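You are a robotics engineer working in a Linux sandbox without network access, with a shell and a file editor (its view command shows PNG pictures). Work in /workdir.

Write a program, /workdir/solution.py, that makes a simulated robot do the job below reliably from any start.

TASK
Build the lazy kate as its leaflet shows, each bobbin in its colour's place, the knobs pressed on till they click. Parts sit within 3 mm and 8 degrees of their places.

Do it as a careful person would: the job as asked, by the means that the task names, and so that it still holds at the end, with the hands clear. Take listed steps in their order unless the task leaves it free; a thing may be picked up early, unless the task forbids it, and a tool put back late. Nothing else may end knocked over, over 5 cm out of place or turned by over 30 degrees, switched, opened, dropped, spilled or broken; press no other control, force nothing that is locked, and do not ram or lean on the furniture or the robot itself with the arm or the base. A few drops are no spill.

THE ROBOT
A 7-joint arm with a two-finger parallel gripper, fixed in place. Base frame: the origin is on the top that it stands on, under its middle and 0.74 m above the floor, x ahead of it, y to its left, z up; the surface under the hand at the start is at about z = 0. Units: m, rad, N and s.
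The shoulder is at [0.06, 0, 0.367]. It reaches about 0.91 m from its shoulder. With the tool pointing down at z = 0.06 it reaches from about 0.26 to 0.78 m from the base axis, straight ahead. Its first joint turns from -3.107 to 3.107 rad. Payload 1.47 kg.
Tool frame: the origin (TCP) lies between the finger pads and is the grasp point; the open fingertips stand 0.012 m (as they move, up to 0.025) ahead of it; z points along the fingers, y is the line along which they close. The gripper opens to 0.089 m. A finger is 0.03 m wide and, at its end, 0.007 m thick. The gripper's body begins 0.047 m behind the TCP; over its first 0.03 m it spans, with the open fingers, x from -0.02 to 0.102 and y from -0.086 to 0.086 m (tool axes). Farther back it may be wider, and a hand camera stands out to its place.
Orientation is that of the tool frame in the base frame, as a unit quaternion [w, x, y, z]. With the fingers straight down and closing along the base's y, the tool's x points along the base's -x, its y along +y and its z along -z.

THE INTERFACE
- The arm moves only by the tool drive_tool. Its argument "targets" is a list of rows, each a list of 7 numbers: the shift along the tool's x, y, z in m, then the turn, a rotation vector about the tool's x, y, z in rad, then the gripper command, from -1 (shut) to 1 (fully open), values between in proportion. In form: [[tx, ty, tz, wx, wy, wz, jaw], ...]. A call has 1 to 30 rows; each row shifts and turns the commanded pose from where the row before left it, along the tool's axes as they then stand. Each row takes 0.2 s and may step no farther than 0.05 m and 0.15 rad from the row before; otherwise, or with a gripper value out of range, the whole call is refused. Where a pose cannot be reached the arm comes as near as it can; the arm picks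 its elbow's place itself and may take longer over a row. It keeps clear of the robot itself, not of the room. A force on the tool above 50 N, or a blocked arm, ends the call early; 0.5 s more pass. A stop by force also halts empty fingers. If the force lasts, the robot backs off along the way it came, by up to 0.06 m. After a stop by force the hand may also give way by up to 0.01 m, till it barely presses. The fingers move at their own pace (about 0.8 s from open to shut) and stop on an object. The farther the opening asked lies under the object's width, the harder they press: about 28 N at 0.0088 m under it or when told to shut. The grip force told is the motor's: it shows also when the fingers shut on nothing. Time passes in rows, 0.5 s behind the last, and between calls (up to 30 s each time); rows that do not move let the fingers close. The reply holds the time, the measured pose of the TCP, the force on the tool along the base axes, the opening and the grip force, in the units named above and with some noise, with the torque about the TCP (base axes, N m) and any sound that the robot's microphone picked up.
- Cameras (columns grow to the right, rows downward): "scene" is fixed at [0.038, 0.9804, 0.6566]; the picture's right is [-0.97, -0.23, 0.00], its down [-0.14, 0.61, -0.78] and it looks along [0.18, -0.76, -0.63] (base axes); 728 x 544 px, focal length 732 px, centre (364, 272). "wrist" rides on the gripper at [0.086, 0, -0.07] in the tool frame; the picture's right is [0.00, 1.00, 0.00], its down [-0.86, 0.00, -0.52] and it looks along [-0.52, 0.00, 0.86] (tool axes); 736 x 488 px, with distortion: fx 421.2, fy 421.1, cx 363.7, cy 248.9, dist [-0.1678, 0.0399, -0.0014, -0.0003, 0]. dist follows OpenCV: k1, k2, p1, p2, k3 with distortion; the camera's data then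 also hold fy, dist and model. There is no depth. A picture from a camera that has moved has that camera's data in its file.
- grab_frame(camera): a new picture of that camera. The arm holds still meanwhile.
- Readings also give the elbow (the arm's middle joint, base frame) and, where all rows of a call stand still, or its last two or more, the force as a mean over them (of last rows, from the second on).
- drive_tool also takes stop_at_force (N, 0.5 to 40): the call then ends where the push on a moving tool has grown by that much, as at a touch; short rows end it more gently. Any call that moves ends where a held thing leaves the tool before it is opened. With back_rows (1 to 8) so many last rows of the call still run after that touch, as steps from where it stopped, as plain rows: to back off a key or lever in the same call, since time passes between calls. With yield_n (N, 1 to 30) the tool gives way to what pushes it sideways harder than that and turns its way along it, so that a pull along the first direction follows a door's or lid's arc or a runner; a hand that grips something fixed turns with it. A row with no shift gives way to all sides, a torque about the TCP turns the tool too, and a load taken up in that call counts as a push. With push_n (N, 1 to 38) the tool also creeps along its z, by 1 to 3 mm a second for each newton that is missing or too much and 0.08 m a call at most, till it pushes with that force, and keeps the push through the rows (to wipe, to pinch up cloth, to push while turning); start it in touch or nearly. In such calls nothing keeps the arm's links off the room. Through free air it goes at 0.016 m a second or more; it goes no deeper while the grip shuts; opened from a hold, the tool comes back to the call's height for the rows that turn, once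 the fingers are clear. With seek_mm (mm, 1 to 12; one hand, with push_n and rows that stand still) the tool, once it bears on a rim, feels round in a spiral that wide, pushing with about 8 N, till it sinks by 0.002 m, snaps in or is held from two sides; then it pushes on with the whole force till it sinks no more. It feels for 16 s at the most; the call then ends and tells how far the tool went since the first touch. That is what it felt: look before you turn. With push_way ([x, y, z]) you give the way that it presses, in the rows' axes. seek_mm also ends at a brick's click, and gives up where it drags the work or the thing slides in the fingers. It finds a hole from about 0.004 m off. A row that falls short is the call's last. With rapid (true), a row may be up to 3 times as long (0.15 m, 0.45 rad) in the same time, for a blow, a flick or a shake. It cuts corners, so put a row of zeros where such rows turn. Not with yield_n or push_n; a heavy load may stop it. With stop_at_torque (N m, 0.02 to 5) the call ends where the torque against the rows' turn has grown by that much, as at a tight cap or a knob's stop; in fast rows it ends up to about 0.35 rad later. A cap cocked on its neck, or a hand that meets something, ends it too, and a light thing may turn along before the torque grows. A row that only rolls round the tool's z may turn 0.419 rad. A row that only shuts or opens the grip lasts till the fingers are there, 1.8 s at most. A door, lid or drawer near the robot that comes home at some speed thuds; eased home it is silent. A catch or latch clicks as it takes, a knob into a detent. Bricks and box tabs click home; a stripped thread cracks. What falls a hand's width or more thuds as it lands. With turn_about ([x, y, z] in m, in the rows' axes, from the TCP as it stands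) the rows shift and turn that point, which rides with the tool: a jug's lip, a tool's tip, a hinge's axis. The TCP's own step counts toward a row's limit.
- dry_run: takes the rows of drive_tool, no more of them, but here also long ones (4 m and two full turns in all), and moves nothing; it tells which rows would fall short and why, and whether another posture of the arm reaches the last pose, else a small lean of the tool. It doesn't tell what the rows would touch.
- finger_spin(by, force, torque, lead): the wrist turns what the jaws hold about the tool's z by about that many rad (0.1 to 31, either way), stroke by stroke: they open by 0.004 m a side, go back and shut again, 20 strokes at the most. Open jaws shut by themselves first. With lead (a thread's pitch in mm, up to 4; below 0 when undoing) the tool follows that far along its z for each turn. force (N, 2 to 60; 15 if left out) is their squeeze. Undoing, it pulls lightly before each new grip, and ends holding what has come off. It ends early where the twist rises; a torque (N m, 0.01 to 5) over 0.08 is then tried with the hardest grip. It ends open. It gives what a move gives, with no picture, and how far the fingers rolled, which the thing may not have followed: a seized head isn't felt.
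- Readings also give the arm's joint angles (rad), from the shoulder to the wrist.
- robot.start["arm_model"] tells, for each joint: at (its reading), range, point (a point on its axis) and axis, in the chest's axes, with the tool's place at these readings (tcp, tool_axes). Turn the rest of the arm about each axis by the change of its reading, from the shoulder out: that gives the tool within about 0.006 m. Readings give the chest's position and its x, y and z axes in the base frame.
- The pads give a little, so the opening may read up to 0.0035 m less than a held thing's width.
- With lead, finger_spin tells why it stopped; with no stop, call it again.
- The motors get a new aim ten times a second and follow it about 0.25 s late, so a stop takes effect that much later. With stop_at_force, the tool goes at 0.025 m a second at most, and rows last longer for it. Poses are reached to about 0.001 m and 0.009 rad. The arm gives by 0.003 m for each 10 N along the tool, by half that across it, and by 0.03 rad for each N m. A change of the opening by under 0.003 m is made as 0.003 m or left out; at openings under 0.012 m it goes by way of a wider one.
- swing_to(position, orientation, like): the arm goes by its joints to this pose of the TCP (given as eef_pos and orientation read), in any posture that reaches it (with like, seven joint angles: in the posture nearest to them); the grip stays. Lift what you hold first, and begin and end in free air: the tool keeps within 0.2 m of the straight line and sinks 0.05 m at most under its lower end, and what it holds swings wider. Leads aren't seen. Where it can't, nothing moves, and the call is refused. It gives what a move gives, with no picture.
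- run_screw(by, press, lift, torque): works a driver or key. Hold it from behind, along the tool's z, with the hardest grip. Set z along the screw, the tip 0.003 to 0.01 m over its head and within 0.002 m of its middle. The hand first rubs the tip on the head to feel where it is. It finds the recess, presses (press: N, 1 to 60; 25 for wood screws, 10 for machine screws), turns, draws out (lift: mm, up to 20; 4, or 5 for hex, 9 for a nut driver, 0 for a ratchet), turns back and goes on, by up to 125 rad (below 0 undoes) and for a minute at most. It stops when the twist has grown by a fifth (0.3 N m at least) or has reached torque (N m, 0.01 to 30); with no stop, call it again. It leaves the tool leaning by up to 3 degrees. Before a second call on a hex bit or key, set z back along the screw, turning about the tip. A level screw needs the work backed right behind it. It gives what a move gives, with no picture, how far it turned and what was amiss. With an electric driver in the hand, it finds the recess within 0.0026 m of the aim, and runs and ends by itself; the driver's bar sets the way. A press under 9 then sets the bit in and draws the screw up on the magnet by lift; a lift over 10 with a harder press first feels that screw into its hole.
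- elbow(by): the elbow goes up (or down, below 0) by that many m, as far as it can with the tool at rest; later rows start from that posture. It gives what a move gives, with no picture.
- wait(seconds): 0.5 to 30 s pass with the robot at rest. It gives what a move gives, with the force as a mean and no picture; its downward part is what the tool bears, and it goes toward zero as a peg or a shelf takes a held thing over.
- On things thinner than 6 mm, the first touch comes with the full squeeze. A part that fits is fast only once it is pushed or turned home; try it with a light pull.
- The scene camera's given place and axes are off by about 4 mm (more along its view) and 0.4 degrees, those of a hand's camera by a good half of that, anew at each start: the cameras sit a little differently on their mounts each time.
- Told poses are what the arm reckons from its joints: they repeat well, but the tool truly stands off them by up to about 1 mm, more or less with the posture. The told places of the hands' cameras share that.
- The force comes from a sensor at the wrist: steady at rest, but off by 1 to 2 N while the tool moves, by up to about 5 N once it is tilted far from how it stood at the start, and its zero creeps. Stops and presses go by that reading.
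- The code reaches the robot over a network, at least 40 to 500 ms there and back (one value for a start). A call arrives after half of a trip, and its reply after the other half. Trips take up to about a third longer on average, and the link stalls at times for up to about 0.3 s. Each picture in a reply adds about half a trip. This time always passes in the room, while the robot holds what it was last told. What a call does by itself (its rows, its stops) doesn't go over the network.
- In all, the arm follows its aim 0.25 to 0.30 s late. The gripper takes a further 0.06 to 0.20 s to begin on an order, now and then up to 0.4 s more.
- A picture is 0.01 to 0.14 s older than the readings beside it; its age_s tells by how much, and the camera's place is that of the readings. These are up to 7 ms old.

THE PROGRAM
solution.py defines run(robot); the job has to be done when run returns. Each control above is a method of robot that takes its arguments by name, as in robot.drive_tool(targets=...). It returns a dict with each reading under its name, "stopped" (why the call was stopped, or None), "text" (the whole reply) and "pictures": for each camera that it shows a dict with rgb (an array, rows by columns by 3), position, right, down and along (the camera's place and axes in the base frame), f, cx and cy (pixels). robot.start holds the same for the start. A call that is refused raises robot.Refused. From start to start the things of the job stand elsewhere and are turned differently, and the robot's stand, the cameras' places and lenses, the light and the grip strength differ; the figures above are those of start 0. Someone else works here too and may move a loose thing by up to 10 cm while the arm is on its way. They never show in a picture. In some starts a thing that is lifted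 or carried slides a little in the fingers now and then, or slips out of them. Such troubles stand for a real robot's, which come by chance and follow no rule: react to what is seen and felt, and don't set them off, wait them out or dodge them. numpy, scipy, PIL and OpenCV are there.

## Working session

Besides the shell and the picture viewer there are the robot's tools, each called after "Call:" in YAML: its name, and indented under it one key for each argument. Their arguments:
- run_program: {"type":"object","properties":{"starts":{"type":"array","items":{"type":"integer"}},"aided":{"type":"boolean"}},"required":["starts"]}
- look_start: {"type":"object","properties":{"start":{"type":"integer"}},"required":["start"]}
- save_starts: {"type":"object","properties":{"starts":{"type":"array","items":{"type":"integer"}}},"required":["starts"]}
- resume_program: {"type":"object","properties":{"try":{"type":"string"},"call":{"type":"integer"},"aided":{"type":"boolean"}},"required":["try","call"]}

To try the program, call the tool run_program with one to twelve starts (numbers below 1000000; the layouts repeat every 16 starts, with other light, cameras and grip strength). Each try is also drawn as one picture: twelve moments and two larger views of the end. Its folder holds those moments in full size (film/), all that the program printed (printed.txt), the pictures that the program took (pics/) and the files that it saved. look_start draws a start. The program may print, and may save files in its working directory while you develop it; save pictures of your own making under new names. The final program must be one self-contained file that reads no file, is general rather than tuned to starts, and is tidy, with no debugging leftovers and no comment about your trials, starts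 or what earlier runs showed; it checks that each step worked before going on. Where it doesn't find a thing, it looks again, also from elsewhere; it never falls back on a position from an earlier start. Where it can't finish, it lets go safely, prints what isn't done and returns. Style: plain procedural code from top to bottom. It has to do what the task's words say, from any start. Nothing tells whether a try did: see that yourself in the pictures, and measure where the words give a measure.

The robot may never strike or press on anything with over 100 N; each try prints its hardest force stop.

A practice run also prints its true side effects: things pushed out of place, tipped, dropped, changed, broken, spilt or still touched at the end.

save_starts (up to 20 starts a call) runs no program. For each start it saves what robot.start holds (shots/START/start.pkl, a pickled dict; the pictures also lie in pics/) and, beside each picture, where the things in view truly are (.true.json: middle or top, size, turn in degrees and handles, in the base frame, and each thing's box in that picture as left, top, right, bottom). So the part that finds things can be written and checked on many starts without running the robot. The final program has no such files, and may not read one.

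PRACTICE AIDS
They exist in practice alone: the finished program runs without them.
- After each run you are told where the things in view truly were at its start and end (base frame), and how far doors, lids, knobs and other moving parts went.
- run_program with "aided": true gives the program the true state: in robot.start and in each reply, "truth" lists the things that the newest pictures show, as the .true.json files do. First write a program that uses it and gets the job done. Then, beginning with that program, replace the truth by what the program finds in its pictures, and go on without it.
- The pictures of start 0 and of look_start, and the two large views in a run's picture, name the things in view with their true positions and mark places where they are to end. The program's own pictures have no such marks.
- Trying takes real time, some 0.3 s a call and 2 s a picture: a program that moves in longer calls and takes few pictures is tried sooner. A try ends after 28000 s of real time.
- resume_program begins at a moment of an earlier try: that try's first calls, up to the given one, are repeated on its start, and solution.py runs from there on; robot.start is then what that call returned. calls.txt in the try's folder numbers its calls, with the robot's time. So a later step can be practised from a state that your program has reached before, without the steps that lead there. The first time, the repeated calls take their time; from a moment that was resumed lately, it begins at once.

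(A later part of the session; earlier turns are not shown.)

```bash
cd /workdir; cat src/c_vision.py src/d_find.py
```

```text
# ---------------------------------------------------------------- pictures

def make_shot(picture, pose, opening):
    """A picture of the hand camera with all that is needed to measure in it."""
    u, _, vt = np.linalg.svd(np.array([picture["right"], picture["down"], picture["along"]], float).T)
    told = frame(picture["position"], u @ vt)
    arm.camera_places.append(inv(pose) @ told)
    places = np.array(arm.camera_places)
    on_tool = frame(np.median(places[:, :3, 3], axis=0), Rotation.from_matrix(places[:, :3, :3]).mean().as_matrix())
    image = cv2.GaussianBlur(picture["rgb"].astype(np.float32), (0, 0), 0.6)
    shot = dict(image=image, told=told, tool=told @ inv(on_tool), dist=np.array(picture["dist"], float),
                focus=np.array([picture["f"], picture["fy"]]), centre=np.array([picture["cx"], picture["cy"]]))
    shot["load"] = solids_of([dict(arm.held, pose=shot["tool"] @ arm.hold)]) if arm.held else []
    shot["clear"] = np.ones(image.shape[:2], np.uint8)
    for solid in posed(fingers(opening), shot["tool"]):
        corners = project(shot, skin([solid], 0.02))
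        cv2.fillConvexPoly(shot["clear"], cv2.convexHull(corners.astype(np.int32)), 0)
    shot["clear"] = cv2.erode(shot["clear"], np.ones((5, 5), np.uint8), borderValue=0)
    shot["edges"] = edge_field(image) * shot["clear"]
    return shot


def snap():
    picture = arm.robot.grab_frame(camera="wrist")["pictures"]["wrist"]
    return make_shot(picture, arm.pose, arm.opening)


def edge_field(image):
    """Per pixel a complex number: its angle twice that of the edge's normal, its size near 1 on a clear edge."""
    logs = np.log(image + 25)
    slope = cv2.Sobel(logs, cv2.CV_32F, 1, 0) + 1j * cv2.Sobel(logs, cv2.CV_32F, 0, 1)
    square, power = (slope ** 2).sum(2), (np.abs(slope) ** 2).sum(2)
    real, imag, power = (cv2.GaussianBlur(part.astype(np.float32), (0, 0), 0.8) for part in (square.real, square.imag, power))
    return (real + 1j * imag) / (power + 0.06)


def camera_of(shot, mount=None):
    """The camera's true frame: the told one, corrected by how the camera sits on its mount."""
    mount = arm.mount if mount is None else mount
    return shot["told"] @ frame(mount[:3], turn(mount[3:]))


def project(shot, points, mount=None):
    local = carry(inv(camera_of(shot, mount)), points)
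    depth = np.maximum(local[..., 2], 1e-3)
    x, y = np.clip(local[..., 0] / depth, -1.6, 1.6), np.clip(local[..., 1] / depth, -1.6, 1.6)
    k1, k2, p1, p2, k3 = shot["dist"]
    r2 = x * x + y * y
    gain = 1 + r2 * (k1 + r2 * (k2 + r2 * k3))
    bent = np.stack([x * gain + 2 * p1 * x * y + p2 * (r2 + 2 * x * x),
                     y * gain + 2 * p2 * x * y + p1 * (r2 + 2 * y * y)], -1)
    return bent * shot["focus"] + shot["centre"]


def nearest(layer, pixels):
    """A layer's values at the pixels; beyond the picture, those of its border."""
    columns = np.clip((pixels[..., 0] + 0.5).astype(int), 0, layer.shape[1] - 1)
    rows = np.clip((pixels[..., 1] + 0.5).astype(int), 0, layer.shape[0] - 1)
    return layer[rows, columns]


def sample(image, pixels):
    pixels = pixels.astype(np.float32)
    return cv2.remap(image, pixels[..., 0], pixels[..., 1], cv2.INTER_CUBIC, borderMode=cv2.BORDER_REPLICATE)


def outline(kind, pose, shot, others=()):
    """The points of a thing's outline that face the camera, and their normals in the picture."""
    solids, eye = posed(SHAPES[kind], pose), camera_of(shot)[:3, 3]
    points, ways = (np.vstack(parts) for parts in zip(*[edge_points(solid, eye) for solid in solids]))
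    shown = ~hidden(points, eye, solids + list(others) + shot["load"])
    points, ways = points[shown], ways[shown]
    along = project(shot, points + 1e-4 * ways) - project(shot, points)
    return points, along[:, ::-1] * [-1, 1] / np.maximum(norm(along, axis=1), 1e-9)[:, None]


def find_edges(shot, pixels, normals, reach):
    """Where the strongest step of colour lies along each normal, and how strong it is."""
    steps = np.arange(-reach - 1, reach + 1.01, 0.5)
    line = pixels[:, None] + steps[:, None] * normals[:, None]
    across = (normals[:, ::-1] * [-1, 1])[:, None]
    profile = sum(sample(shot["image"], line + offset * across) for offset in (-0.8, 0, 0.8)) / 3
    slope, steps = norm(profile[:, 2:] - profile[:, :-2], axis=2), steps[1:-1]
    rows = np.arange(len(pixels))
    best = np.argmax((slope * np.exp(-0.5 * (steps / reach) ** 2))[:, 1:-1], axis=1) + 1
    before, peak, after = slope[rows, best - 1], slope[rows, best], slope[rows, best + 1]
    offset = steps[best] + 0.25 * np.clip((before - after) / np.minimum(before - 2 * peak + after, -1e-6), -1, 1)
    return pixels + offset[:, None] * normals, peak * (peak >= np.maximum(before, after))


def fit(kind, pose, shots, play, about=None, others=(), reaches=(5, 3, 2, 2), mount_play=(0,) * 6):
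    """Refine a pose till the thing's outline lies on the pictures' edges.

    play gives how far it may be off along and round the axes of the frame about (0: not at all), and
    mount_play the same for the camera on its mount, which is then corrected too.
    """
    about = pose if about is None else about
    play = np.r_[play, mount_play].astype(float)
    free, first_mount = np.flatnonzero(play), arm.mount

    def unpack(values):
        change = np.zeros(12)
        change[free] = values * play[free]
        return about @ frame(change[:3], turn(change[3:6])) @ inv(about) @ pose, first_mount + change[6:]

    def misfit(values, seen, softness):
        moved, mount = unpack(values)
        errors = [values]
        for shot, local, edges, normals, weights in seen:
            off = ((project(shot, carry(moved, local), mount) - edges) * normals).sum(1) / softness
            errors.append(weights * softness * np.sign(off) * np.sqrt(np.log1p(off ** 2)))
        return np.concatenate(errors)

    values = np.zeros(len(free))
    for reach in reaches:
        moved, arm.mount = unpack(values)
        seen = []
        for shot in shots:
            points, normals = outline(kind, moved, shot, others)
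            shown = nearest(shot["clear"], project(shot, points)) > 0
            if shown.any():
                edges, strength = find_edges(shot, project(shot, points[shown]), normals[shown], reach)
                seen.append((shot, carry(inv(moved), points[shown]), edges, normals[shown], np.clip((strength - 3) / 15, 0, 1)))
        values = least_squares(misfit, values, args=(seen, reach / 4), diff_step=None, max_nfev=15).x
    moved, arm.mount = unpack(values)
    return moved


def match(kind, pose, shots, shifts=np.zeros((1, 3)), others=()):
    """For each shift of the pose: how well the thing's outline agrees with the pictures' edges, up to 1."""
    total, count, wanted = np.zeros(len(shifts)), np.zeros(len(shifts)), 0
    for shot in shots:
        points, normals = outline(kind, pose, shot, others)
        pixels = project(shot, points + shifts[:, None])
        total += (nearest(shot["edges"], pixels) * (normals[:, 0] - 1j * normals[:, 1]) ** 2).real.sum(1)
        count += nearest(shot["clear"], pixels).sum(1)
        wanted = max(wanted, len(points))
    return total / np.maximum(count, max(0.6 * wanted, 20))


def level_grid(reach, step):
    ticks = np.arange(-int(reach / step), int(reach / step) + 1) * step
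    return np.array([[x, y, 0.0] for x in ticks for y in ticks])


def scan_flat(kind, height, shots, yaws, count):
    """The best places, anywhere on the table, of a large thing's flat outline at a known height."""
    cell, corner, size = 0.002, np.array([-0.25, -0.7]), (800, 640)
    rows, columns = np.indices(size)
    ground = np.dstack([corner[0] + cell * columns, corner[1] + cell * rows, np.full(size, height)])
    field, seen = np.zeros(size, complex), np.zeros(size)
    for shot in shots:
        pixels = project(shot, ground)
        clear = cv2.erode(nearest(shot["clear"], pixels), np.ones((5, 5), np.uint8))
        field += edge_field(np.maximum(sample(shot["image"], pixels), 0)) * clear
        seen += clear
    field /= np.maximum(seen, 1)
    best, best_yaw, half = np.full(size, -1.0), np.zeros(size), 90
    for yaw in yaws:
        pattern = np.zeros((2 * half + 1, 2 * half + 1), complex)
        solids = [solid for solid in posed(SHAPES[kind], standing(0, 0, 0, yaw)) if solid["edges"]]
        for solid in solids:
            points, ways = edge_points(solid, Z)
            at = np.rint(points[:, :2] / cell).astype(int) + half
            np.add.at(pattern, (at[:, 1], at[:, 0]), -(ways[:, 0] + 1j * ways[:, 1]) ** 2 / len(points) / len(solids))
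        score = sum(cv2.filter2D(part(field).astype(np.float32), -1, part(pattern).astype(np.float32),
                                 borderType=cv2.BORDER_CONSTANT) for part in (np.real, np.imag))
        best_yaw[score > best] = yaw
        best = np.maximum(best, score)
    found = []
    for _ in range(count):
        row, column = np.unravel_index(best.argmax(), size)
        found.append((best[row, column], standing(*ground[row, column, :2], 0, best_yaw[row, column])))
        best[np.hypot(rows - row, columns - column) * cell < 0.1] = -1
    return found


# ---------------------------------------------------------------- looking

SIGHT = turn(Y * 6 * DEG) @ CAMERA_LOOK      # a ray that passes well clear of the fingers
FAR, MIDDLING, NEAR = 0.44, 0.33, 0.2        # distances from which things are found and measured
FLAT_PLAY = (0.01, 0.01, 0, 0, 0, 0.1)
MOUNT_PLAY = (0.004, 0.004, 0.004, 0.006, 0.006, 0.006)
GOOD_MATCH = {"base": 0.6, "tray": 0.68, "leaflet": 0.8, "bobbin": 0.5, "disc": 0.6, "knob": 0.6, "rod": 0.42,
              "guide": 0.4, "filled rack": 0.36, "filled holder": 0.36}


def look_at(point, distance, twist=0, tilt=0, lowest=0.0):
    """Take a picture of a point from the place nearest to the wanted one that is free and within reach."""
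    points, solids = load_skin(arm.opening), surroundings(arm.held) + COLUMNS
    changes = product(range(-120, 121, 20), range(-50, 51, 10), (0, 0.04, 0.08, 0.14, 0.2))
    for more_twist, more_tilt, farther in sorted(changes, key=lambda c: abs(c[0]) / 2 + abs(c[1]) + 400 * c[2]):
        axes = hand_axes(azimuth_of(point) + np.pi - (twist + more_twist) * DEG, (tilt + more_tilt) * DEG)
        eye = point - axes @ SIGHT * (distance + farther)
        pose = frame(eye - axes @ CAMERA_PLACE, axes)
        if (pose[2, 3] > lowest and to_polar(pose)[1] > 0.2 and strain(pose) < 1.8 and is_free(pose, points, solids, 0.025)
                and not hidden(point[None], eye, PLATE + COLUMNS)[0]):
            travel(pose)
            break
    return snap()


def look_round(point, distance, twists, tilt=0, lowest=0.0):
    """Pictures of a point from several sides, the nearest side first."""
    twists = twists if to_polar(arm.aim)[3] < 0 else twists[::-1]
    return [look_at(point, distance, twist, tilt, lowest) for twist in twists]


def sweep(radius, azimuths):
    """Pictures of the table from high above, on an arc round the robot."""
    shots = []
    for azimuth in np.array(azimuths) * DEG:
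        place = SHOULDER + radius * np.array([np.cos(azimuth), np.sin(azimuth)])
        pose = frame([*place, 0.45], hand_axes(azimuth + np.pi, -25 * DEG))
        travel(pose)
        shots.append(snap())
    return shots


def search(kind, poses, shots, centre, reach, step, count):
    """The best places within reach of the centre for a thing in one of the poses, resting on what is there."""
    tile = 21 * step
    shifts, found = level_grid(tile / 2, step), []
    for pose, corner in product(poses, level_grid(reach + tile / 2, tile)):
        middle = corner + [centre[0], centre[1], 0]
        if norm(corner) < reach + tile / 2:
            heights = ground(middle + shifts)
            scores = match(kind, shifted(pose, middle), shots, shifts + Z * heights[:, None])
            for _ in range(2):
                best = scores.argmax()
                found.append((scores[best], shifted(pose, middle + shifts[best] + Z * heights[best])))
                scores[norm(shifts - shifts[best], axis=1) < 0.015] = -1
    places = []
    for _, pose in sorted(found, key=lambda entry: -entry[0]):
        if len(places) < count and all(norm(pose[:3, 3] - other[:3, 3]) > 0.012 for other in places):
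            places.append(pose)
    return places


def best_fit(kind, poses, shots, reaches=(10, 6, 3, 2)):
    """Of some rough places of a large thing the one that fits best, refined; None if none fits well."""
    poses = [fit(kind, pose, shots, FLAT_PLAY, reaches=reaches) for pose in poses]
    best = max(poses, key=lambda pose: match(kind, pose, shots)[0])
    return best if match(kind, best, shots)[0] > GOOD_MATCH[kind] else None


def middle_of(thing):
    return carry(thing["pose"], Z * HEIGHT[thing["kind"]] / 2)


def is_taken(kind, pose, *without):
    """Whether a part in this pose would stand inside another known part, the base or the robot."""
    axis = carry(pose, np.linspace(0.3, 0.7, 5)[:, None] * Z * HEIGHT[kind])
    others = [thing for thing in world.things if thing["kind"] in (*HEIGHT, "base", "leaflet")
              and not any(thing is other for other in without)]
    return clearance(axis, solids_of(others) + PLATE + COLUMNS) < 0.002


def colour_at(points, shots, solids=()):
    """The middle colour of those points that the pictures show; None if they show too few."""
    colours = [np.zeros((0, 3))]
    for shot in shots:
        pixels = project(shot, points)
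        shown = (nearest(shot["clear"], pixels) > 0) & ~hidden(points, camera_of(shot)[:3, 3], solids)
        colours.append(nearest(shot["image"], pixels[shown]))
    colours = np.vstack(colours)
    return np.median(colours, axis=0) if len(colours) >= 12 else None


def hue_of(colour):
    return colour / colour.sum()


def yarn_colour(pose, shots):
    angles, heights = np.meshgrid(np.linspace(0, 2 * np.pi, 24, endpoint=False), np.linspace(0.025, 0.07, 6))
    points = np.column_stack([0.027 * np.cos(angles.ravel()), 0.027 * np.sin(angles.ravel()), heights.ravel()])
    return colour_at(carry(pose, points), shots, posed(SHAPES["bobbin"], pose) + solids_of(all_of("bobbin")))


# ---------------------------------------------------------------- the survey

def find_base():
    """Find the base from high above, and learn from it how the camera sits on its mount."""
    for radius, azimuths in ((0.36, (55, 20, -15, -50)), (0.52, (-75, -45, -15, 15, 45, 75)), (0.3, (100, 60, 0, -60, -100))):
        shots = sweep(radius, azimuths)
        score, pose = scan_flat("base", BASE_TOP, shots, np.arange(0, 360, 3) * DEG, 1)[0]
        if score > 0.33:
            world.base_shots = look_round(carry(pose, Z * BASE_TOP), FAR, (-80, 0, 80), -10, HIGH)
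            poses = [fit("base", pose @ standing(0, 0, 0, yaw), world.base_shots, FLAT_PLAY, reaches=(10, 6, 3))
                     for yaw in (0, np.pi)]
            pose = max(poses, key=lambda pose: match("base", pose, world.base_shots)[0])
            pose = fit("base", pose, world.base_shots + shots, FLAT_PLAY, reaches=(8, 5, 3, 2), mount_play=MOUNT_PLAY)
            if match("base", pose, world.base_shots)[0] > GOOD_MATCH["base"]:
                world.base, world.overview = add_thing("base", pose), shots
                return
            arm.mount = np.zeros(6)
    raise Trouble("the base was not found")


def read_leaflet():
    """Find the leaflet and read the bobbins' colours, left to right, in its picture of the finished kate."""
    base = world.base["pose"]
    centre, shots = carry(base, [0, 0.19, 0.05]), list(world.base_shots)
    for reach, spread, twist in ((0.1, 24, 0), (0.2, 45, 40), (0.45, 90, -40)):
        shots.append(look_at(centre, FAR, twist, -45, HIGH))
        poses = [standing(0, 0, 0, yaw_of(base) + angle * DEG) for angle in range(-spread, spread + 1, 3)]
        views = shots + world.overview * (twist != 0)
        pose = best_fit("leaflet", search("leaflet", poses, views, centre, reach, 0.005, 3), views)
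        if pose is not None:
            colours = [colour_at(carry(pose @ SHEET, level_grid(0.003, 0.001) + [x, y, 0]), views)
                       for x, y in LEAFLET_BOBBINS]
            if all(colour is not None for colour in colours):
                add_thing("leaflet", pose)
                return colours
            centre = carry(pose @ SHEET, [*LEAFLET_BOBBINS[1], 0])
    raise Trouble("the leaflet was not found")


def find_tray(side):
    """Find the tray beside one end of the base, and give it with pictures of it from several sides."""
    shots = []
    for x, y in ((0.32, 0), (0.45, 0.1), (0.4, -0.15)):
        shots += look_round(carry(world.base["pose"], [side * x, y, 0]), FAR, (-40, 40), -20, HIGH)
        poses = [pose for _, pose in scan_flat("tray", TRAY_RIM, shots, np.arange(0, 180, 3) * DEG, 3)
                 if all(norm(pose[:3, 3] - tray["pose"][:3, 3]) > 0.2 for tray in all_of("tray"))]
        pose = best_fit("tray", poses, shots, (6, 4, 2))
        if pose is not None:
            return add_thing("tray", pose), shots + look_round(carry(pose, Z * 0.04), MIDDLING, (-70, 0, 70), 0, 0.22)
    raise Trouble("a tray was not found")


def find_holders(tray, shots):
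    """Add the rack with the rods or the holder with the guide, if it stands in this tray."""
    poses = [standing(0, 0, 0, yaw_of(tray["pose"]) + yaw) for yaw in (0, np.pi / 2)]
    for kind, holder in HOLDERS.items():
        if not all_of(kind):
            whole = "filled " + holder
            pose = best_fit(whole, search(whole, poses, shots, tray["pose"][:3, 3], 0.13, 0.002, 3), shots, (3, 2))
            if pose is not None:
                add_thing(holder, pose)
                for slot in SLOTS[holder]:
                    add_thing(kind, pose @ slot)


def add_parts(kind, poses, shots, centre, reach):
    """Add the parts of a kind that are still wanted and that the pictures show in one of the poses."""
    found = []
    for pose in search(kind, poses, shots, centre, reach, 0.002, 8) if len(all_of(kind)) < PARTS[kind] else ():
        if not is_taken(kind, pose):
            pose = fit(kind, pose, shots, (0.003, 0.003, 0, 0, 0, 0.1 * (kind == "guide")), reaches=(3, 2))
            found.append((match(kind, pose, shots, others=solids_of(all_of("bobbin")))[0], pose))
    log("candidates", kind, [f"{score:.2f}" for score, _ in found])
    for score, pose in sorted(found, key=lambda entry: -entry[0]):
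        if score > GOOD_MATCH[kind] and len(all_of(kind)) < PARTS[kind] and not is_taken(kind, pose):
            colour = yarn_colour(pose, shots) if kind == "bobbin" else 0
            if colour is not None:
                add_thing(kind, pose)["colour"] = colour


def hunt(kind):
    """Look for the missing parts of a kind: where one was last seen, by the trays and the base, then all over."""
    places = [(world.last_seen[kind], 0.14, MIDDLING)] if kind in world.last_seen else []
    places += [(place, 0.28, FAR) for place, _, _ in places]
    places += [(thing["pose"][:3, 3], 0.28, FAR) for thing in all_of("tray") + all_of("base")]
    for centre, reach, distance in places:
        if len(all_of(kind)) < PARTS[kind]:
            shots = look_round(centre, distance, (-60, 10, 80), 0, 0.22)
            add_parts(kind, [np.eye(4)], shots, centre, reach)
    if len(all_of(kind)) < PARTS[kind]:
        raise Trouble(f"a {kind} was not found")


def calibrate():
    """Learn more exactly, from close views of the base, how the camera sits on its mount."""
    top = carry(world.base["pose"], [0, 0, BASE_TOP])
    shots = look_round(top, NEAR, (-110, -55, 0, 55, 110)) + [look_at(top, NEAR, 20, -25)]
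    world.base["pose"] = fit("base", world.base["pose"], shots + world.base_shots, FLAT_PLAY,
                             reaches=(8, 5, 3, 2, 2), mount_play=MOUNT_PLAY)
    if match("base", world.base["pose"], shots)[0] < GOOD_MATCH["base"]:
        raise Trouble("the base is not where it was")
```

```bash
cd /workdir; cat src/e_plan.py src/f_handle.py src/g_job.py; cat dev/debug.py dev/build.py
```

```text
# ---------------------------------------------------------------- choosing a grip

# Grips, the best first: the height on the part's axis that the pads take, how far behind the fingertips that lies,
# and the hand's turn about the part. Across the guide's ring the pads have to stay below it.
GRIPS = {"rod": [(0.12, 0.02, 0), (0.08, 0.004, 0)],
         "disc": [(0.007, 0.0055, 0), (0.007, 0.003, 0)],
         "bobbin": [(0.09, 0.018, 0), (0.06, 0.014, 0)],
         "knob": [(0.018, 0.015, 0), (0.018, 0.01, 0), (0.018, 0.005, 0), (0.012, 0.005, 0)],
         "guide": [(0.079, 0.018, 90), (0.08, 0.016, 0), (0.09, 0.008, 0), (0.07, 0.005, 90), (0.07, 0.005, 0)]}
TILTS = (0, -5, 5, -10, 10, -15, 15, -20, 20, -30, 30, -38, 38, -45, 45, -60, 60)
ASIDES = (0, -0.006, 0.006, -0.011, 0.011)       # how far from the pads' middle the part may sit
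# How far short of its seat a part may be let go, to slide the rest: the palm cannot follow a disc down its rod.
SHORT = {"rod": (0,), "disc": (0.066,), "bobbin": (0,), "knob": (0,), "guide": (0, 0.006, 0.012)}
RELEASE_GAP = 0.004


def hold_for(kind, height, depth, spin, tilt, aside):
    """The part's pose in the tool's frame for a grip."""
    axes = hand_axes(spin * DEG, tilt * DEG)
    return inv(frame(Z * height - axes @ [aside, 0, fingertip(WIDTH[kind]) - depth], axes))


def spins_of(kind):
    """The turns about its own axis that make no difference to a part."""
    return [standing(0, 0, 0, angle * DEG) for angle in range(0, 360, 180 if kind == "guide" else 15)]


def pose_cost(part, pose, hold, gap):
    """How awkward it is to bring the hand, opened by the gap, straight down to a part in this pose and up again."""
    kind, tool, floor = part["kind"], pose @ inv(hold), ground(pose[None, :3, 3])[0]
    cost = max(strain(shifted(tool, Z * rise)) for rise in (0, 0.03, 0.06))
    if (cost == np.inf or carry(tool, hand_skin(WIDTH[kind]))[:, 2].min() < floor + 0.0008
            or any(norm(tool - barred) < 0.05 for barred in world.barred)):
        return np.inf
    points = carry(tool, hand_skin(WIDTH[kind] + 2 * gap))
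    points[:, 2] = np.maximum(points[:, 2], floor + 0.01)
    solids, own, room = surroundings(part) + COLUMNS, solids_of([dict(part, pose=pose)]), 0.011
    for rise in (0, 0.015, 0.04, 0.08):
        room = min(clearance(points + Z * rise, solids, room), 6 * clearance(points + Z * rise, own, 0.002))
        if room < 0.002:
            return np.inf
    return cost + ((0.011 - room) / 0.0045) ** 2


def plan_placing(part, hold, seat, shorts):
    """The best way to bring a part, held so, to a seat: cost, the part's pose there and how far short it stops."""
    options = [(pose_cost(part, shifted(seat @ spin, Z * short), hold, RELEASE_GAP) + rank / 2, seat @ spin, short)
               for spin, (rank, short) in product(spins_of(part["kind"]), enumerate(shorts))]
    return min(options, key=lambda option: option[0])


def plan_grip(part, seat, shorts=None):
    """The cost, hold and fingers' gap of the best way to take a part so that it can be brought to a seat."""
    kind, best = part["kind"], (np.inf, None, None)
    options = [(rank / 2 + abs(tilt) / 8 + abs(aside) * 120, (*grip, tilt, aside))
               for (rank, grip), tilt, aside in product(enumerate(GRIPS[kind]), TILTS, ASIDES)]
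    for cost, grip in sorted(options):
        if cost + 0.3 < best[0]:
            hold = hold_for(kind, *grip)
            taking = min(((pose_cost(part, part["pose"], hold @ spin, gap) + extra, hold @ spin, gap)
                          for spin in spins_of(kind) for gap, extra in ((0.009, 0), (0.004, 0.6))),
                         key=lambda option: option[0])
            if cost + taking[0] < best[0]:
                cost += taking[0] + plan_placing(part, hold, seat, shorts or SHORT[kind])[0]
                if cost < best[0]:
                    best = (cost, *taking[1:])
    return best


# ---------------------------------------------------------------- measuring parts

def blocking(thing):
    """The solids that may hide a thing."""
    return solids_of(other for other in world.things if other is not thing and other is not arm.held
                     and norm(other["pose"][:3, 3] - thing["pose"][:3, 3]) < 0.25)


def locate(thing, shots, shifts, play):
    """A thing's pose, measured anew near where it is believed to be; None if it is not there."""
    kind, others = thing["kind"], blocking(thing)
    pose = shifted(thing["pose"], shifts[match(kind, thing["pose"], shots, shifts, others).argmax()])
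    pose = fit(kind, pose, shots, play, others=others)
    score = match(kind, pose, shots, others=others)[0]
    log("locate", kind, score, (pose - thing["pose"])[:3, 3] * 1000)
    return pose if score > GOOD_MATCH[kind] else None


def measure_hold(shots):
    """Measure how the part sits in the fingers: as it was taken, unless it has plainly slid or swivelled since."""
    kind, pads = arm.held["kind"], frame([0, 0, fingertip(arm.opening) - 0.012])
    views = [dict(shot, told=inv(shot["tool"]) @ shot["told"], load=[]) for shot in shots]
    holds, shifts = [arm.taken], level_grid(0.004, 0.0005) * [1, 0.5, 0]
    for angles, play in (([0], (0.001, 0.0004, 0.0005, 0.004, 0.008, 0)), (range(-20, 21), (0.002, 0.0004, 0.002, 0.004, 0.02, 0))):
        tries = [pads @ frame(axes=turn(Y * angle * DEG)) @ inv(pads) @ holds[-1] for angle in angles]
        scores = np.array([match(kind, hold, views, shifts) - 4 * norm(shifts, axis=1) - abs(angle) / 200
                           for hold, angle in zip(tries, angles)])
        row, column = np.unravel_index(scores.argmax(), scores.shape)
        holds.append(fit(kind, shifted(tries[row], shifts[column]), views, play, pads, reaches=(3, 2, 2)))
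        shifts = level_grid(0.014, 0.001)[:, [0, 2, 1]]
    kept, slid = holds[1:]
    log("hold", *[f"{match(kind, hold, views)[0]:.2f} {np.round((hold - arm.taken)[:3, 3] * 1000, 1)} "
                  f"{turn_vector(hold[:3, :3] @ arm.taken[:3, :3].T)[1] / DEG:.1f}" for hold in (kept, slid)])
    arm.hold = slid if match(kind, slid, views)[0] > match(kind, kept, views)[0] + 0.08 else kept


def follow_base(shots):
    """Measure the base anew, with all that is built on it."""
    pose = locate(world.base, shots, level_grid(0.004, 0.001), (0.002, 0.002, 0, 0, 0, 0.01))
    if pose is None:
        raise Trouble("the base is not where it was")
    change = pose @ inv(world.base["pose"])
    for thing in [world.base, *world.built.values()]:
        thing["pose"] = change @ thing["pose"]


# ---------------------------------------------------------------- handling

def hover_over(tool, part):
    """The tool pose raised till the fingertips are clear above the part."""
    top = skin(solids_of([part]))[:, 2].max()
    return shifted(tool, Z * (top + 0.022 - carry(tool, hand_skin(WIDTH[part["kind"]]))[:, 2].min()))


def lower(depth, pace, touch):
    """Go straight down by the depth. Tells whether that went without a touch."""
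    return drive([shifted(arm.aim, -Z * depth)], pace, touch=touch)


def take(part, hold, gap):
    """Pick a part up with the given hold, after a last look at it."""
    kind = part["kind"]
    order_jaws(WIDTH[kind] + 2 * gap)
    travel(hover_over(part["pose"] @ inv(hold), part))
    pose = locate(part, [snap()], level_grid(0.012, 0.001), (0.003, 0.003, 0, 0, 0, 0.01 * (kind == "guide")))
    if pose is None:
        forget(part)
        raise Trouble(f"a {kind} is not where it was")
    part["pose"], tool = pose, pose @ inv(hold)
    drive([hover_over(tool, part)])
    if not drive([tool], 0.005, touch=6) and norm(arm.pose[:3, 3] - tool[:3, 3]) > 0.002:
        world.barred.append(tool)
        raise Trouble(f"the hand met something on its way to a {kind}")
    settle(tool)
    hold = inv(arm.pose) @ pose
    arm.hold = arm.taken = shifted(hold, -Y * hold[1, 3])
    set_jaws(0)
    if abs(arm.opening - WIDTH[kind]) > 0.006:
        set_jaws(WIDTH[kind] + 2 * gap)
        forget(part)
        raise Trouble(f"the fingers missed a {kind}")
    arm.held = part
    drive([shifted(arm.aim, Z * 0.035)], 0.01)


def let_go(pose):
    """Open the fingers a little, leaving the part in this pose, and lift them clear of it."""
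    part, arm.held = arm.held, None
    top = dict(part, pose=arm.pose @ arm.hold)
    part["pose"] = pose
    set_jaws(WIDTH[part["kind"]] + 2 * RELEASE_GAP)
    drive([hover_over(arm.aim, top)], 0.015)


def set_down(spot):
    """Stand or lay the held part on a free spot."""
    cost, pose, _ = plan_placing(arm.held, arm.hold, spot, (0,))
    travel(shifted(pose, Z * 0.03) @ inv(arm.hold))
    lower(0.015, 0.005, 4) and lower(0.025, 0.002, 2)
    let_go(pose)


RIM_GIVE = 0.0008     # how far a foot that misses seems to sink into the rim


def next_probe(misses):
    """The most promising offset from where the mate seems to be, given the offsets that missed it."""
    offsets = level_grid(0.006, 0.00025)
    belief = (1 + (norm(offsets, axis=1) / 0.0011) ** 2) ** -2
    for miss in misses:
        belief *= 1 - 0.9 * np.exp(-(norm(offsets - miss, axis=1) / 0.0008) ** 4)
    return offsets[cv2.GaussianBlur(belief.reshape(2 * [int(len(belief) ** 0.5)]), (0, 0), 1.5).argmax()]


def feel_in(entry, bite):
    """Lower the held part's foot through the entry pose by the bite, trying round about where it meets the rim."""
    misses, above = [], 0.02
    for _ in range(12):
        settle(shifted(entry, next_probe(misses) + Z * above) @ inv(arm.hold))
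        through = lower(above + bite, 0.002, 3)
        offset = (arm.pose @ arm.hold)[:3, 3] - entry[:3, 3]
        log("probe", through, offset * 1000)
        if through or offset[2] < -0.7 * bite:
            return
        misses.append(offset * [1, 1, 0])
        above = 0.004
        drive([shifted(arm.aim, Z * (above - min(offset[2], 0)))])
        if abs(offset[2] + RIM_GIVE) > 0.002:
            ray = arm.hold[:3, 3] - CAMERA_PLACE
            arm.hold = shifted(arm.hold, -ray * (offset[2] + RIM_GIVE) / (arm.pose[2, :3] @ ray))
            misses = []
    raise Trouble(f"a {arm.held['kind']} did not go in")


def aim_at(step):
    """Bring the held part over its place and measure both. Gives its seat, its entry and how far short it stops."""
    part, (kind, place) = arm.held, step
    cost, pose, short = plan_placing(part, arm.hold, seat_of(step), SHORT[kind])
    spin = inv(seat_of(step)) @ pose
    rise = (BASE_TOP if kind in HOLDERS else SEAT_HEIGHT["rod"] + HEIGHT["rod"]) - SEAT_HEIGHT[kind]
    tool, shots = shifted(pose, Z * (rise + 0.025)) @ inv(arm.hold), []
    for side in (-1, 1):
        travel(shifted(tool, (tool[:3, :3] @ [-0.025, side * 0.05, 0]) * [1, 1, 0]))
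        shots.append(snap())
    measure_hold(shots)
    follow_base(shots)
    seat = seat_of(step) @ spin
    entry = shifted(seat, Z * rise)
    if kind not in HOLDERS:
        rod = locate(world.built["rod", place], shots, np.zeros((1, 3)), (0.0005, 0.0005, 0.0005, 0.02, 0.02, 0))
        if rod is not None:
            log("  rod top", (carry(rod, Z * HEIGHT["rod"]) - entry[:3, 3]) * 1000)
            entry[:2, 3] = carry(rod, Z * HEIGHT["rod"])[:2]
    return seat, entry, short


def put(step):
    """Put the held part in its place."""
    seat, entry, short = aim_at(step)
    depth = entry[2, 3] - seat[2, 3] - short
    travel(shifted(entry, Z * 0.024) @ inv(arm.hold))
    feel_in(entry, min(depth - 0.003 * (short == 0), 0.018))
    rest = (arm.pose @ arm.hold)[2, 3] - seat[2, 3] - (short or -0.012)
    free = rest < 0.001 or lower(rest, 0.004, 7)
    log("down", free, ((arm.pose @ arm.hold)[:3, 3] - seat[:3, 3]) * 1000)
    let_go(seat)
    if step[0] == "disc":
        drive([hover_over(arm.aim, world.built["rod", step[1]])], 0.015)


def push_down(part, forces):
    """Press on a part's top with the shut fingers, harder each time, till it clicks."""
    hold = hold_for(part["kind"], HEIGHT[part["kind"]] + 0.012, 0, 0, 0, 0)
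    cost, pose, _ = plan_placing(part, hold, part["pose"], (0,))
    set_jaws(0)
    travel(shifted(pose @ inv(hold), Z * 0.012))
    touched = not lower(0.03, 0.003, 3)
    log("touch", touched, (carry(arm.pose, Z * fingertip(0)) - part["pose"][:3, 3]) * 1000)
    for force in forces:
        if touched and not arm.clicked:
            lower(0.028, 0.001, force)
            log("pressed", force, arm.clicked, (carry(arm.pose, Z * fingertip(0)) - part["pose"][:3, 3]) * 1000, arm.force)
    drive([shifted(arm.aim, Z * 0.03)], 0.01)


# ---------------------------------------------------------------- the job

STEPS = [(kind, place) for kind in ("rod", "disc", "bobbin", "knob") for place in range(3)] + [("guide", 0)]


def begin(robot):
    arm.robot, arm.held, arm.jaw, arm.clicked = robot, None, 1.0, False
    arm.mount, arm.camera_places = np.zeros(6), []
    world.things, world.barred, world.built, world.last_seen = [], [], {}, {}
    note(robot.start)
    arm.aim = arm.pose
    arm.model = {name: np.array(values) for name, values in robot.start["arm_model"].items()}
    arm.model.update(tool=arm.pose, point=arm.model["point"] + robot.start["chest position"])


def survey():
    drive([shifted(arm.pose, Z * max(0.43 - arm.pose[2, 3], 0))])
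    find_base()
    world.colours = read_leaflet()
    for side in (-1, 1):
        tray, shots = find_tray(side)
        find_holders(tray, shots)
        for kind in ("bobbin", "disc", "knob"):
            add_parts(kind, [np.eye(4)], shots, tray["pose"][:3, 3], 0.25)
    calibrate()


def seat_of(step):
    kind, place = step
    return world.base["pose"] @ frame([*(SOCKET if kind == "guide" else HOLES[place]), SEAT_HEIGHT[kind]])


def loose(kind):
    return [part for part in all_of(kind) if not any(part is other for other in world.built.values())]


def choose(step):
    """The part for a step: of the bobbins the one of the place's colour, of the others the one most in the open."""
    kind, place = step
    hunt(kind)
    if kind == "bobbin":
        hues = [hue_of(colour) for colour in world.colours[place:]]
        return min(permutations(loose(kind)),
                   key=lambda order: sum(norm(hue_of(part["colour"]) - hue) for part, hue in zip(order, hues)))[0]
    return min(loose(kind), key=lambda part: plan_grip(part, seat_of(step))[0])


def stage(part, seat):
    """Move a part that cannot go to its seat in one grip to a spot in a tray from where it can."""
    spots = [tray["pose"] @ standing(x, y, TRAY_FLOOR, yaw * DEG) for tray in all_of("tray")
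             for x, y, yaw in product((0, -0.06, 0.06), (0, -0.07, 0.07), range(0, 180, 45))]
    for spot in sorted(spots, key=lambda spot: abs(norm(spot[:2, 3] - SHOULDER) - 0.42)):
        if clearance(skin(posed(SHAPES[part["kind"]], spot)), surroundings(part)) > 0.03:
            cost, hold, gap = plan_grip(part, spot, (0,))
            former, part["pose"] = part["pose"], spot
            onward = plan_grip(part, seat)[0] if cost < np.inf else np.inf
            part["pose"] = former
            if onward < np.inf:
                take(part, hold, gap)
                return set_down(spot)
    raise Trouble(f"no grip on a {part['kind']} was found")


def do_step(step):
    kind = step[0]
    if not arm.held:
        part = choose(step)
        cost, hold, gap = plan_grip(part, seat_of(step))
        log("plan", cost)
        if hold is None:
            stage(part, seat_of(step))
            cost, hold, gap = plan_grip(part, seat_of(step))
        take(part, hold, gap)
    part, arm.clicked = arm.held, False
    put(step)
    world.built[step] = part
    locate(part, [snap()], np.outer(np.arange(-3, 16), Z) / 1000, (0.0005, 0.0005, 0.003, 0, 0, 0))
    if kind == "knob":
        push_down(part, (20, 30, 40))


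def run(robot):
    begin(robot)
    survey()
    for step in STEPS:
        for _ in range(4):
            log("STEP", step)
            try:
                do_step(step)
                break
            except Trouble as trouble:
                print(step, trouble)
                log("TROUBLE", trouble)
                rise_clear()
        else:
            return
    rise_clear()
    look_round(carry(world.base["pose"], Z * 0.08), MIDDLING, (-50, 50), -15, 0.25)


# ---- debugging hooks (never part of the final program)
import pickle as _pickle, time as _time
_LOG = open('log.txt', 'w'); _CALLS = [0]; _SHOTS = []
def _fmt(v):
    if isinstance(v, np.ndarray): return str(np.round(v, 2).tolist())
    if isinstance(v, (float, np.floating)): return f'{v:.2f}'
    if isinstance(v, list): return '[' + ' '.join(map(_fmt, v)) + ']'
    return str(v).replace('\n', ' ')
def log(*a):
    print(f"[{_CALLS[0]} {getattr(arm,'reading',{}).get('time_s',0):.0f}s]", *map(_fmt, a), file=_LOG, flush=True)
class _Spy:
    def __init__(s, r): s.r = r; s.start = r.start; s.Refused = r.Refused
    def __getattr__(s, n):
        def call(**k):
            r = getattr(s.r, n)(**k)
            _CALLS[0] += 1
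            if r.get('truth'): arm.truth = r['truth']
            odd = {a: b for a, b in r.items() if a not in _KNOWN and 'as much as was asked' not in str(b)}
            if odd: log('  !', n, odd)
            return r
        return call
_KNOWN = {'stopped','taken','stops so far','text','time_s','eef_pos','orientation','force','torque','gripper_width','grip_force','joint angles','elbow','chest position','chest axes','truth','pictures',"joints allow a turn about the tool's z of",'mean force'}
_begin = begin
def begin(robot): _begin(_Spy(robot))
_snap = snap
def snap():
    s = _snap(); s['call'] = _CALLS[0]
    _SHOTS.append(dict(call=_CALLS[0], opening=arm.opening, mount=arm.mount, held=arm.held and arm.held['kind'], hold=getattr(arm, 'hold', None),
                       things=[dict(t) for t in world.things], pose=arm.pose, truth=getattr(arm, 'truth', None)))
    _pickle.dump(_SHOTS, open('shots.pkl', 'wb'))
    return s
_survey = survey
def survey():
    _survey(); log('mount', arm.mount * 1000)
    for t in world.things: log('  ', t['kind'], t['pose'][:3, 3] * 1000, yaw_of(t['pose']) / DEG)
_run = run
def run(robot):
    try: _run(robot)
    except Exception:
        import traceback; log('CRASH', traceback.format_exc()[-900:]); print('CRASH')
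import glob,sys
src=''.join(open(f).read() for f in sorted(glob.glob('/workdir/src/*.py')))
open('/workdir/dev/core.py','w').write(src)
extra=''.join(open(f'/workdir/dev/{n}.py').read() for n in sys.argv[1:])
open('/workdir/solution.py','w').write(src+extra)
```

```bash
cd /workdir; python3 dev/build.py debug; python3 -c "import ast;ast.parse(open('solution.py').read())"; ls runs | tail; cat dev/holds.py dev/moved.py dev/off.py
```

```text
009_start5
010_start0
011_start0
011_start13
011_start5
011_start7
012_start0
012_start13
012_start5
012_start7
from off import *
for d in sys.argv[1:]:
    S=pickle.load(open(f'/workdir/runs/{d}/shots.pkl','rb')); print(d)
    for i,s in enumerate(S):
        if s['held'] and not S[i+1 if i+1<len(S) else i]['held']:
            k=s['held']; P=s['pose']; tr=s['truth']; tr=tr['things'] if isinstance(tr,dict) else tr
            c=[t for t in tr if t['name'].split()[-1]==k]
            mid=lambda h:carry(h,Z*HEIGHT[k]/2)
            if not c: print(s['call'],k,'no truth'); continue
            t=min(c,key=lambda t:norm(t['centre']-carry(P,mid(s['hold']))))
            true=carry(inv(P),t['centre']); h2=S[min(i+1,len(S)-1)]['hold']
            print(s['call'],k,'true-planned',np.round((true-mid(s['hold']))*1000,1),'true-measured',np.round((true-mid(h2))*1000,1),'tilt',t['tilt'],'tooltilt %.0f'%(np.arccos(-P[2,2])/DEG),'aside %.0f'%(s['hold'][0,3]*1000),'open %.1f'%(s['opening']*1000))
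from off import *
for d in sys.argv[1:]:
    S=pickle.load(open(f'/workdir/runs/{d}/shots.pkl','rb')); seen={}
    for s in S:
        tr=s['truth']; tr=tr['things'] if isinstance(tr,dict) else tr
        for t in tr or []:
            k=t['name'].split()[-1]; c=np.array(t['centre'])
            if c[2]<.14 and all(norm(c-o)>.004 for o in seen.get(k,[])):
                seen.setdefault(k,[]).append(c)
                B=[x for x in s['things'] if x['kind']=='base']
                on=B and np.all(np.abs(carry(inv(B[0]['pose']),c)[:2])<[.15,.065]) and t.get('tilt',0)<5 and k!='base'
                if s['call']>50 and not on and s['held']!=k: print(d,s['call'],k,c,'tilt',t.get('tilt'),'yaw',t.get('yaw'))
import sys,json,pickle,glob,time; sys.path.insert(0,'/workdir/dev')
from core import *
import core
def init(s=0):
    st=pickle.load(open(f'/workdir/shots/{s%16}/start.pkl','rb'))
    arm.model={k:np.array(v) for k,v in st['arm_model'].items()}; arm.chest=np.array(st['chest position'])
    arm.mount=np.zeros(6); arm.camera_places=[]; arm.held=None; arm.clicked=False; arm.tare=np.zeros(3); arm.jaw=1.; note(st); arm.aim=arm.pose; world.things=[]
    arm.model.update(tool=arm.pose,point=arm.model['point']+arm.chest)
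    c=st['pictures']['wrist']; make_shot(c,arm.pose,arm.opening); arm.on=arm.camera_places[0]
    return st
def load(path,opening=0.089):
    j=json.load(open(path.replace('.png','.json'))); j['rgb']=cv2.imread(path)[:,:,::-1].copy()
    u,_,vt=np.linalg.svd(np.array([j['right'],j['down'],j['along']],float).T)
    s=make_shot(j,frame(j['position'],u@vt)@inv(arm.on),opening); s['rgb']=j['rgb']; s['name']=path; return s
def draw(shot,items,scale=1,crop=None,others=()):
    im=np.clip(shot['image'],0,255).astype(np.uint8)[:,:,::-1].copy()
    im=cv2.resize(im,None,fx=scale,fy=scale,interpolation=cv2.INTER_CUBIC); allp=[]
    cs,_=cv2.findContours(cv2.resize(shot['clear'],None,fx=scale,fy=scale,interpolation=0),cv2.RETR_LIST,cv2.CHAIN_APPROX_NONE); cv2.drawContours(im,cs,-1,(255,0,255),1)
    for kind,pose in items:
        p,n=outline(kind,pose,shot,others); uv=(project(shot,p)+0.5)*scale-0.5; allp.append(uv)
        for u in uv: cv2.circle(im,(int(u[0]*16),int(u[1]*16)),16,(0,255,0),-1,cv2.LINE_AA,4)
    if crop:
        a=np.vstack(allp); c=np.clip((a.min(0)+a.max(0))/2,crop/2,np.array(im.shape[1::-1])-crop/2).astype(int); im=im[c[1]-crop//2:c[1]+crop//2,c[0]-crop//2:c[0]+crop//2]
    return im
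def tile(ims,cols,path='/workdir/dev/a.png'):
    H=max(i.shape[0] for i in ims); W=max(i.shape[1] for i in ims); ims=[cv2.copyMakeBorder(i,0,H-i.shape[0],0,W-i.shape[1],0) for i in ims]
    while len(ims)%cols: ims.append(ims[0]*0)
    cv2.imwrite(path,np.vstack([np.hstack(ims[i:i+cols]) for i in range(0,len(ims),cols)]))
def show(p): return f"{np.round(p[:3,3]*1000,2)} yaw {yaw_of(p)/DEG:.1f} lean {np.round(p[:2,2]/DEG,2)}"
RUNS={int(d.split('start')[1])%16:d for d in glob.glob('/workdir/runs/00[78]_start*')}
def truth(s):
    T={}
    for f in glob.glob(f'/workdir/shots/{s%16}/pics/*.true.json'):
        for t in json.load(open(f))['things']:
            n=t['name'].split()[-1]; T[(n,tuple(t['centre']))]=dict(kind=n,pose=standing(*t['centre'][:2],t['foot_top_z'][0],t['yaw']*DEG))
    return list(T.values())
def survey_set(s):
    init(s); d=RUNS[s]; p=pickle.load(open(d+'/survey.pkl','rb')); arm.mount=p['mount']
    return p['base'],[load(f) for f in sorted(glob.glob(d+'/pics/*_wrist.png'))[1:]]
def true_world(s):
    base,sh=survey_set(s); T=truth(s); world.barred=[]
    world.things=[t for t in T if t['kind'] in HEIGHT]; world.base=add_thing('base',base)
    rods=all_of('rod'); P=np.array([r['pose'][:2,3] for r in rods]); yaw=yaw_of(rods[0]['pose'])
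    add_thing('rack',standing(*P.mean(0),0.006,yaw)); add_thing('tray',standing(*P.mean(0),0,yaw)@frame([0,-.08,0]))
    g=all_of('guide')[0]['pose']; add_thing('holder',shifted(g,-Z*.004)); add_thing('tray',shifted(g,-Z*.01)@frame([.062,-.075,0]))
    lf=[t for t in T if t['kind']=='leaflet']
    add_thing('leaflet',lf[0]['pose']@frame([0,-0.0965,0]) if lf else base@frame([0,.175,0]))

def run_shots(d):
    S=pickle.load(open(f'/workdir/runs/{d}/shots.pkl','rb')); F=sorted(glob.glob(f'/workdir/runs/{d}/pics/*_wrist.png'),key=lambda f:int(f.split('/')[-1].split('_')[0]))[-len(S):]
    for s,f in zip(S,F): s['file']=f
    return S
def get(s):
    arm.mount=s['mount']; arm.camera_places=[]; arm.held=None
    j=json.load(open(s['file'].replace('.png','.json'))); j['rgb']=cv2.imread(s['file'])[:,:,::-1].copy()
    return make_shot(j,s['pose'],s['opening'])
def held_sets(runs,kind=None):
    for d in runs:
        S=run_shots(d)
        for i,s in enumerate(S):
            if s['held'] and not S[i-1]['held'] and i+1<len(S) and S[i+1]['held'] and kind in (None,s['held']):
                yield d,s,[dict(x,told=inv(x['tool'])@x['told'],load=[]) for x in (get(s),get(S[i+1]))]
```

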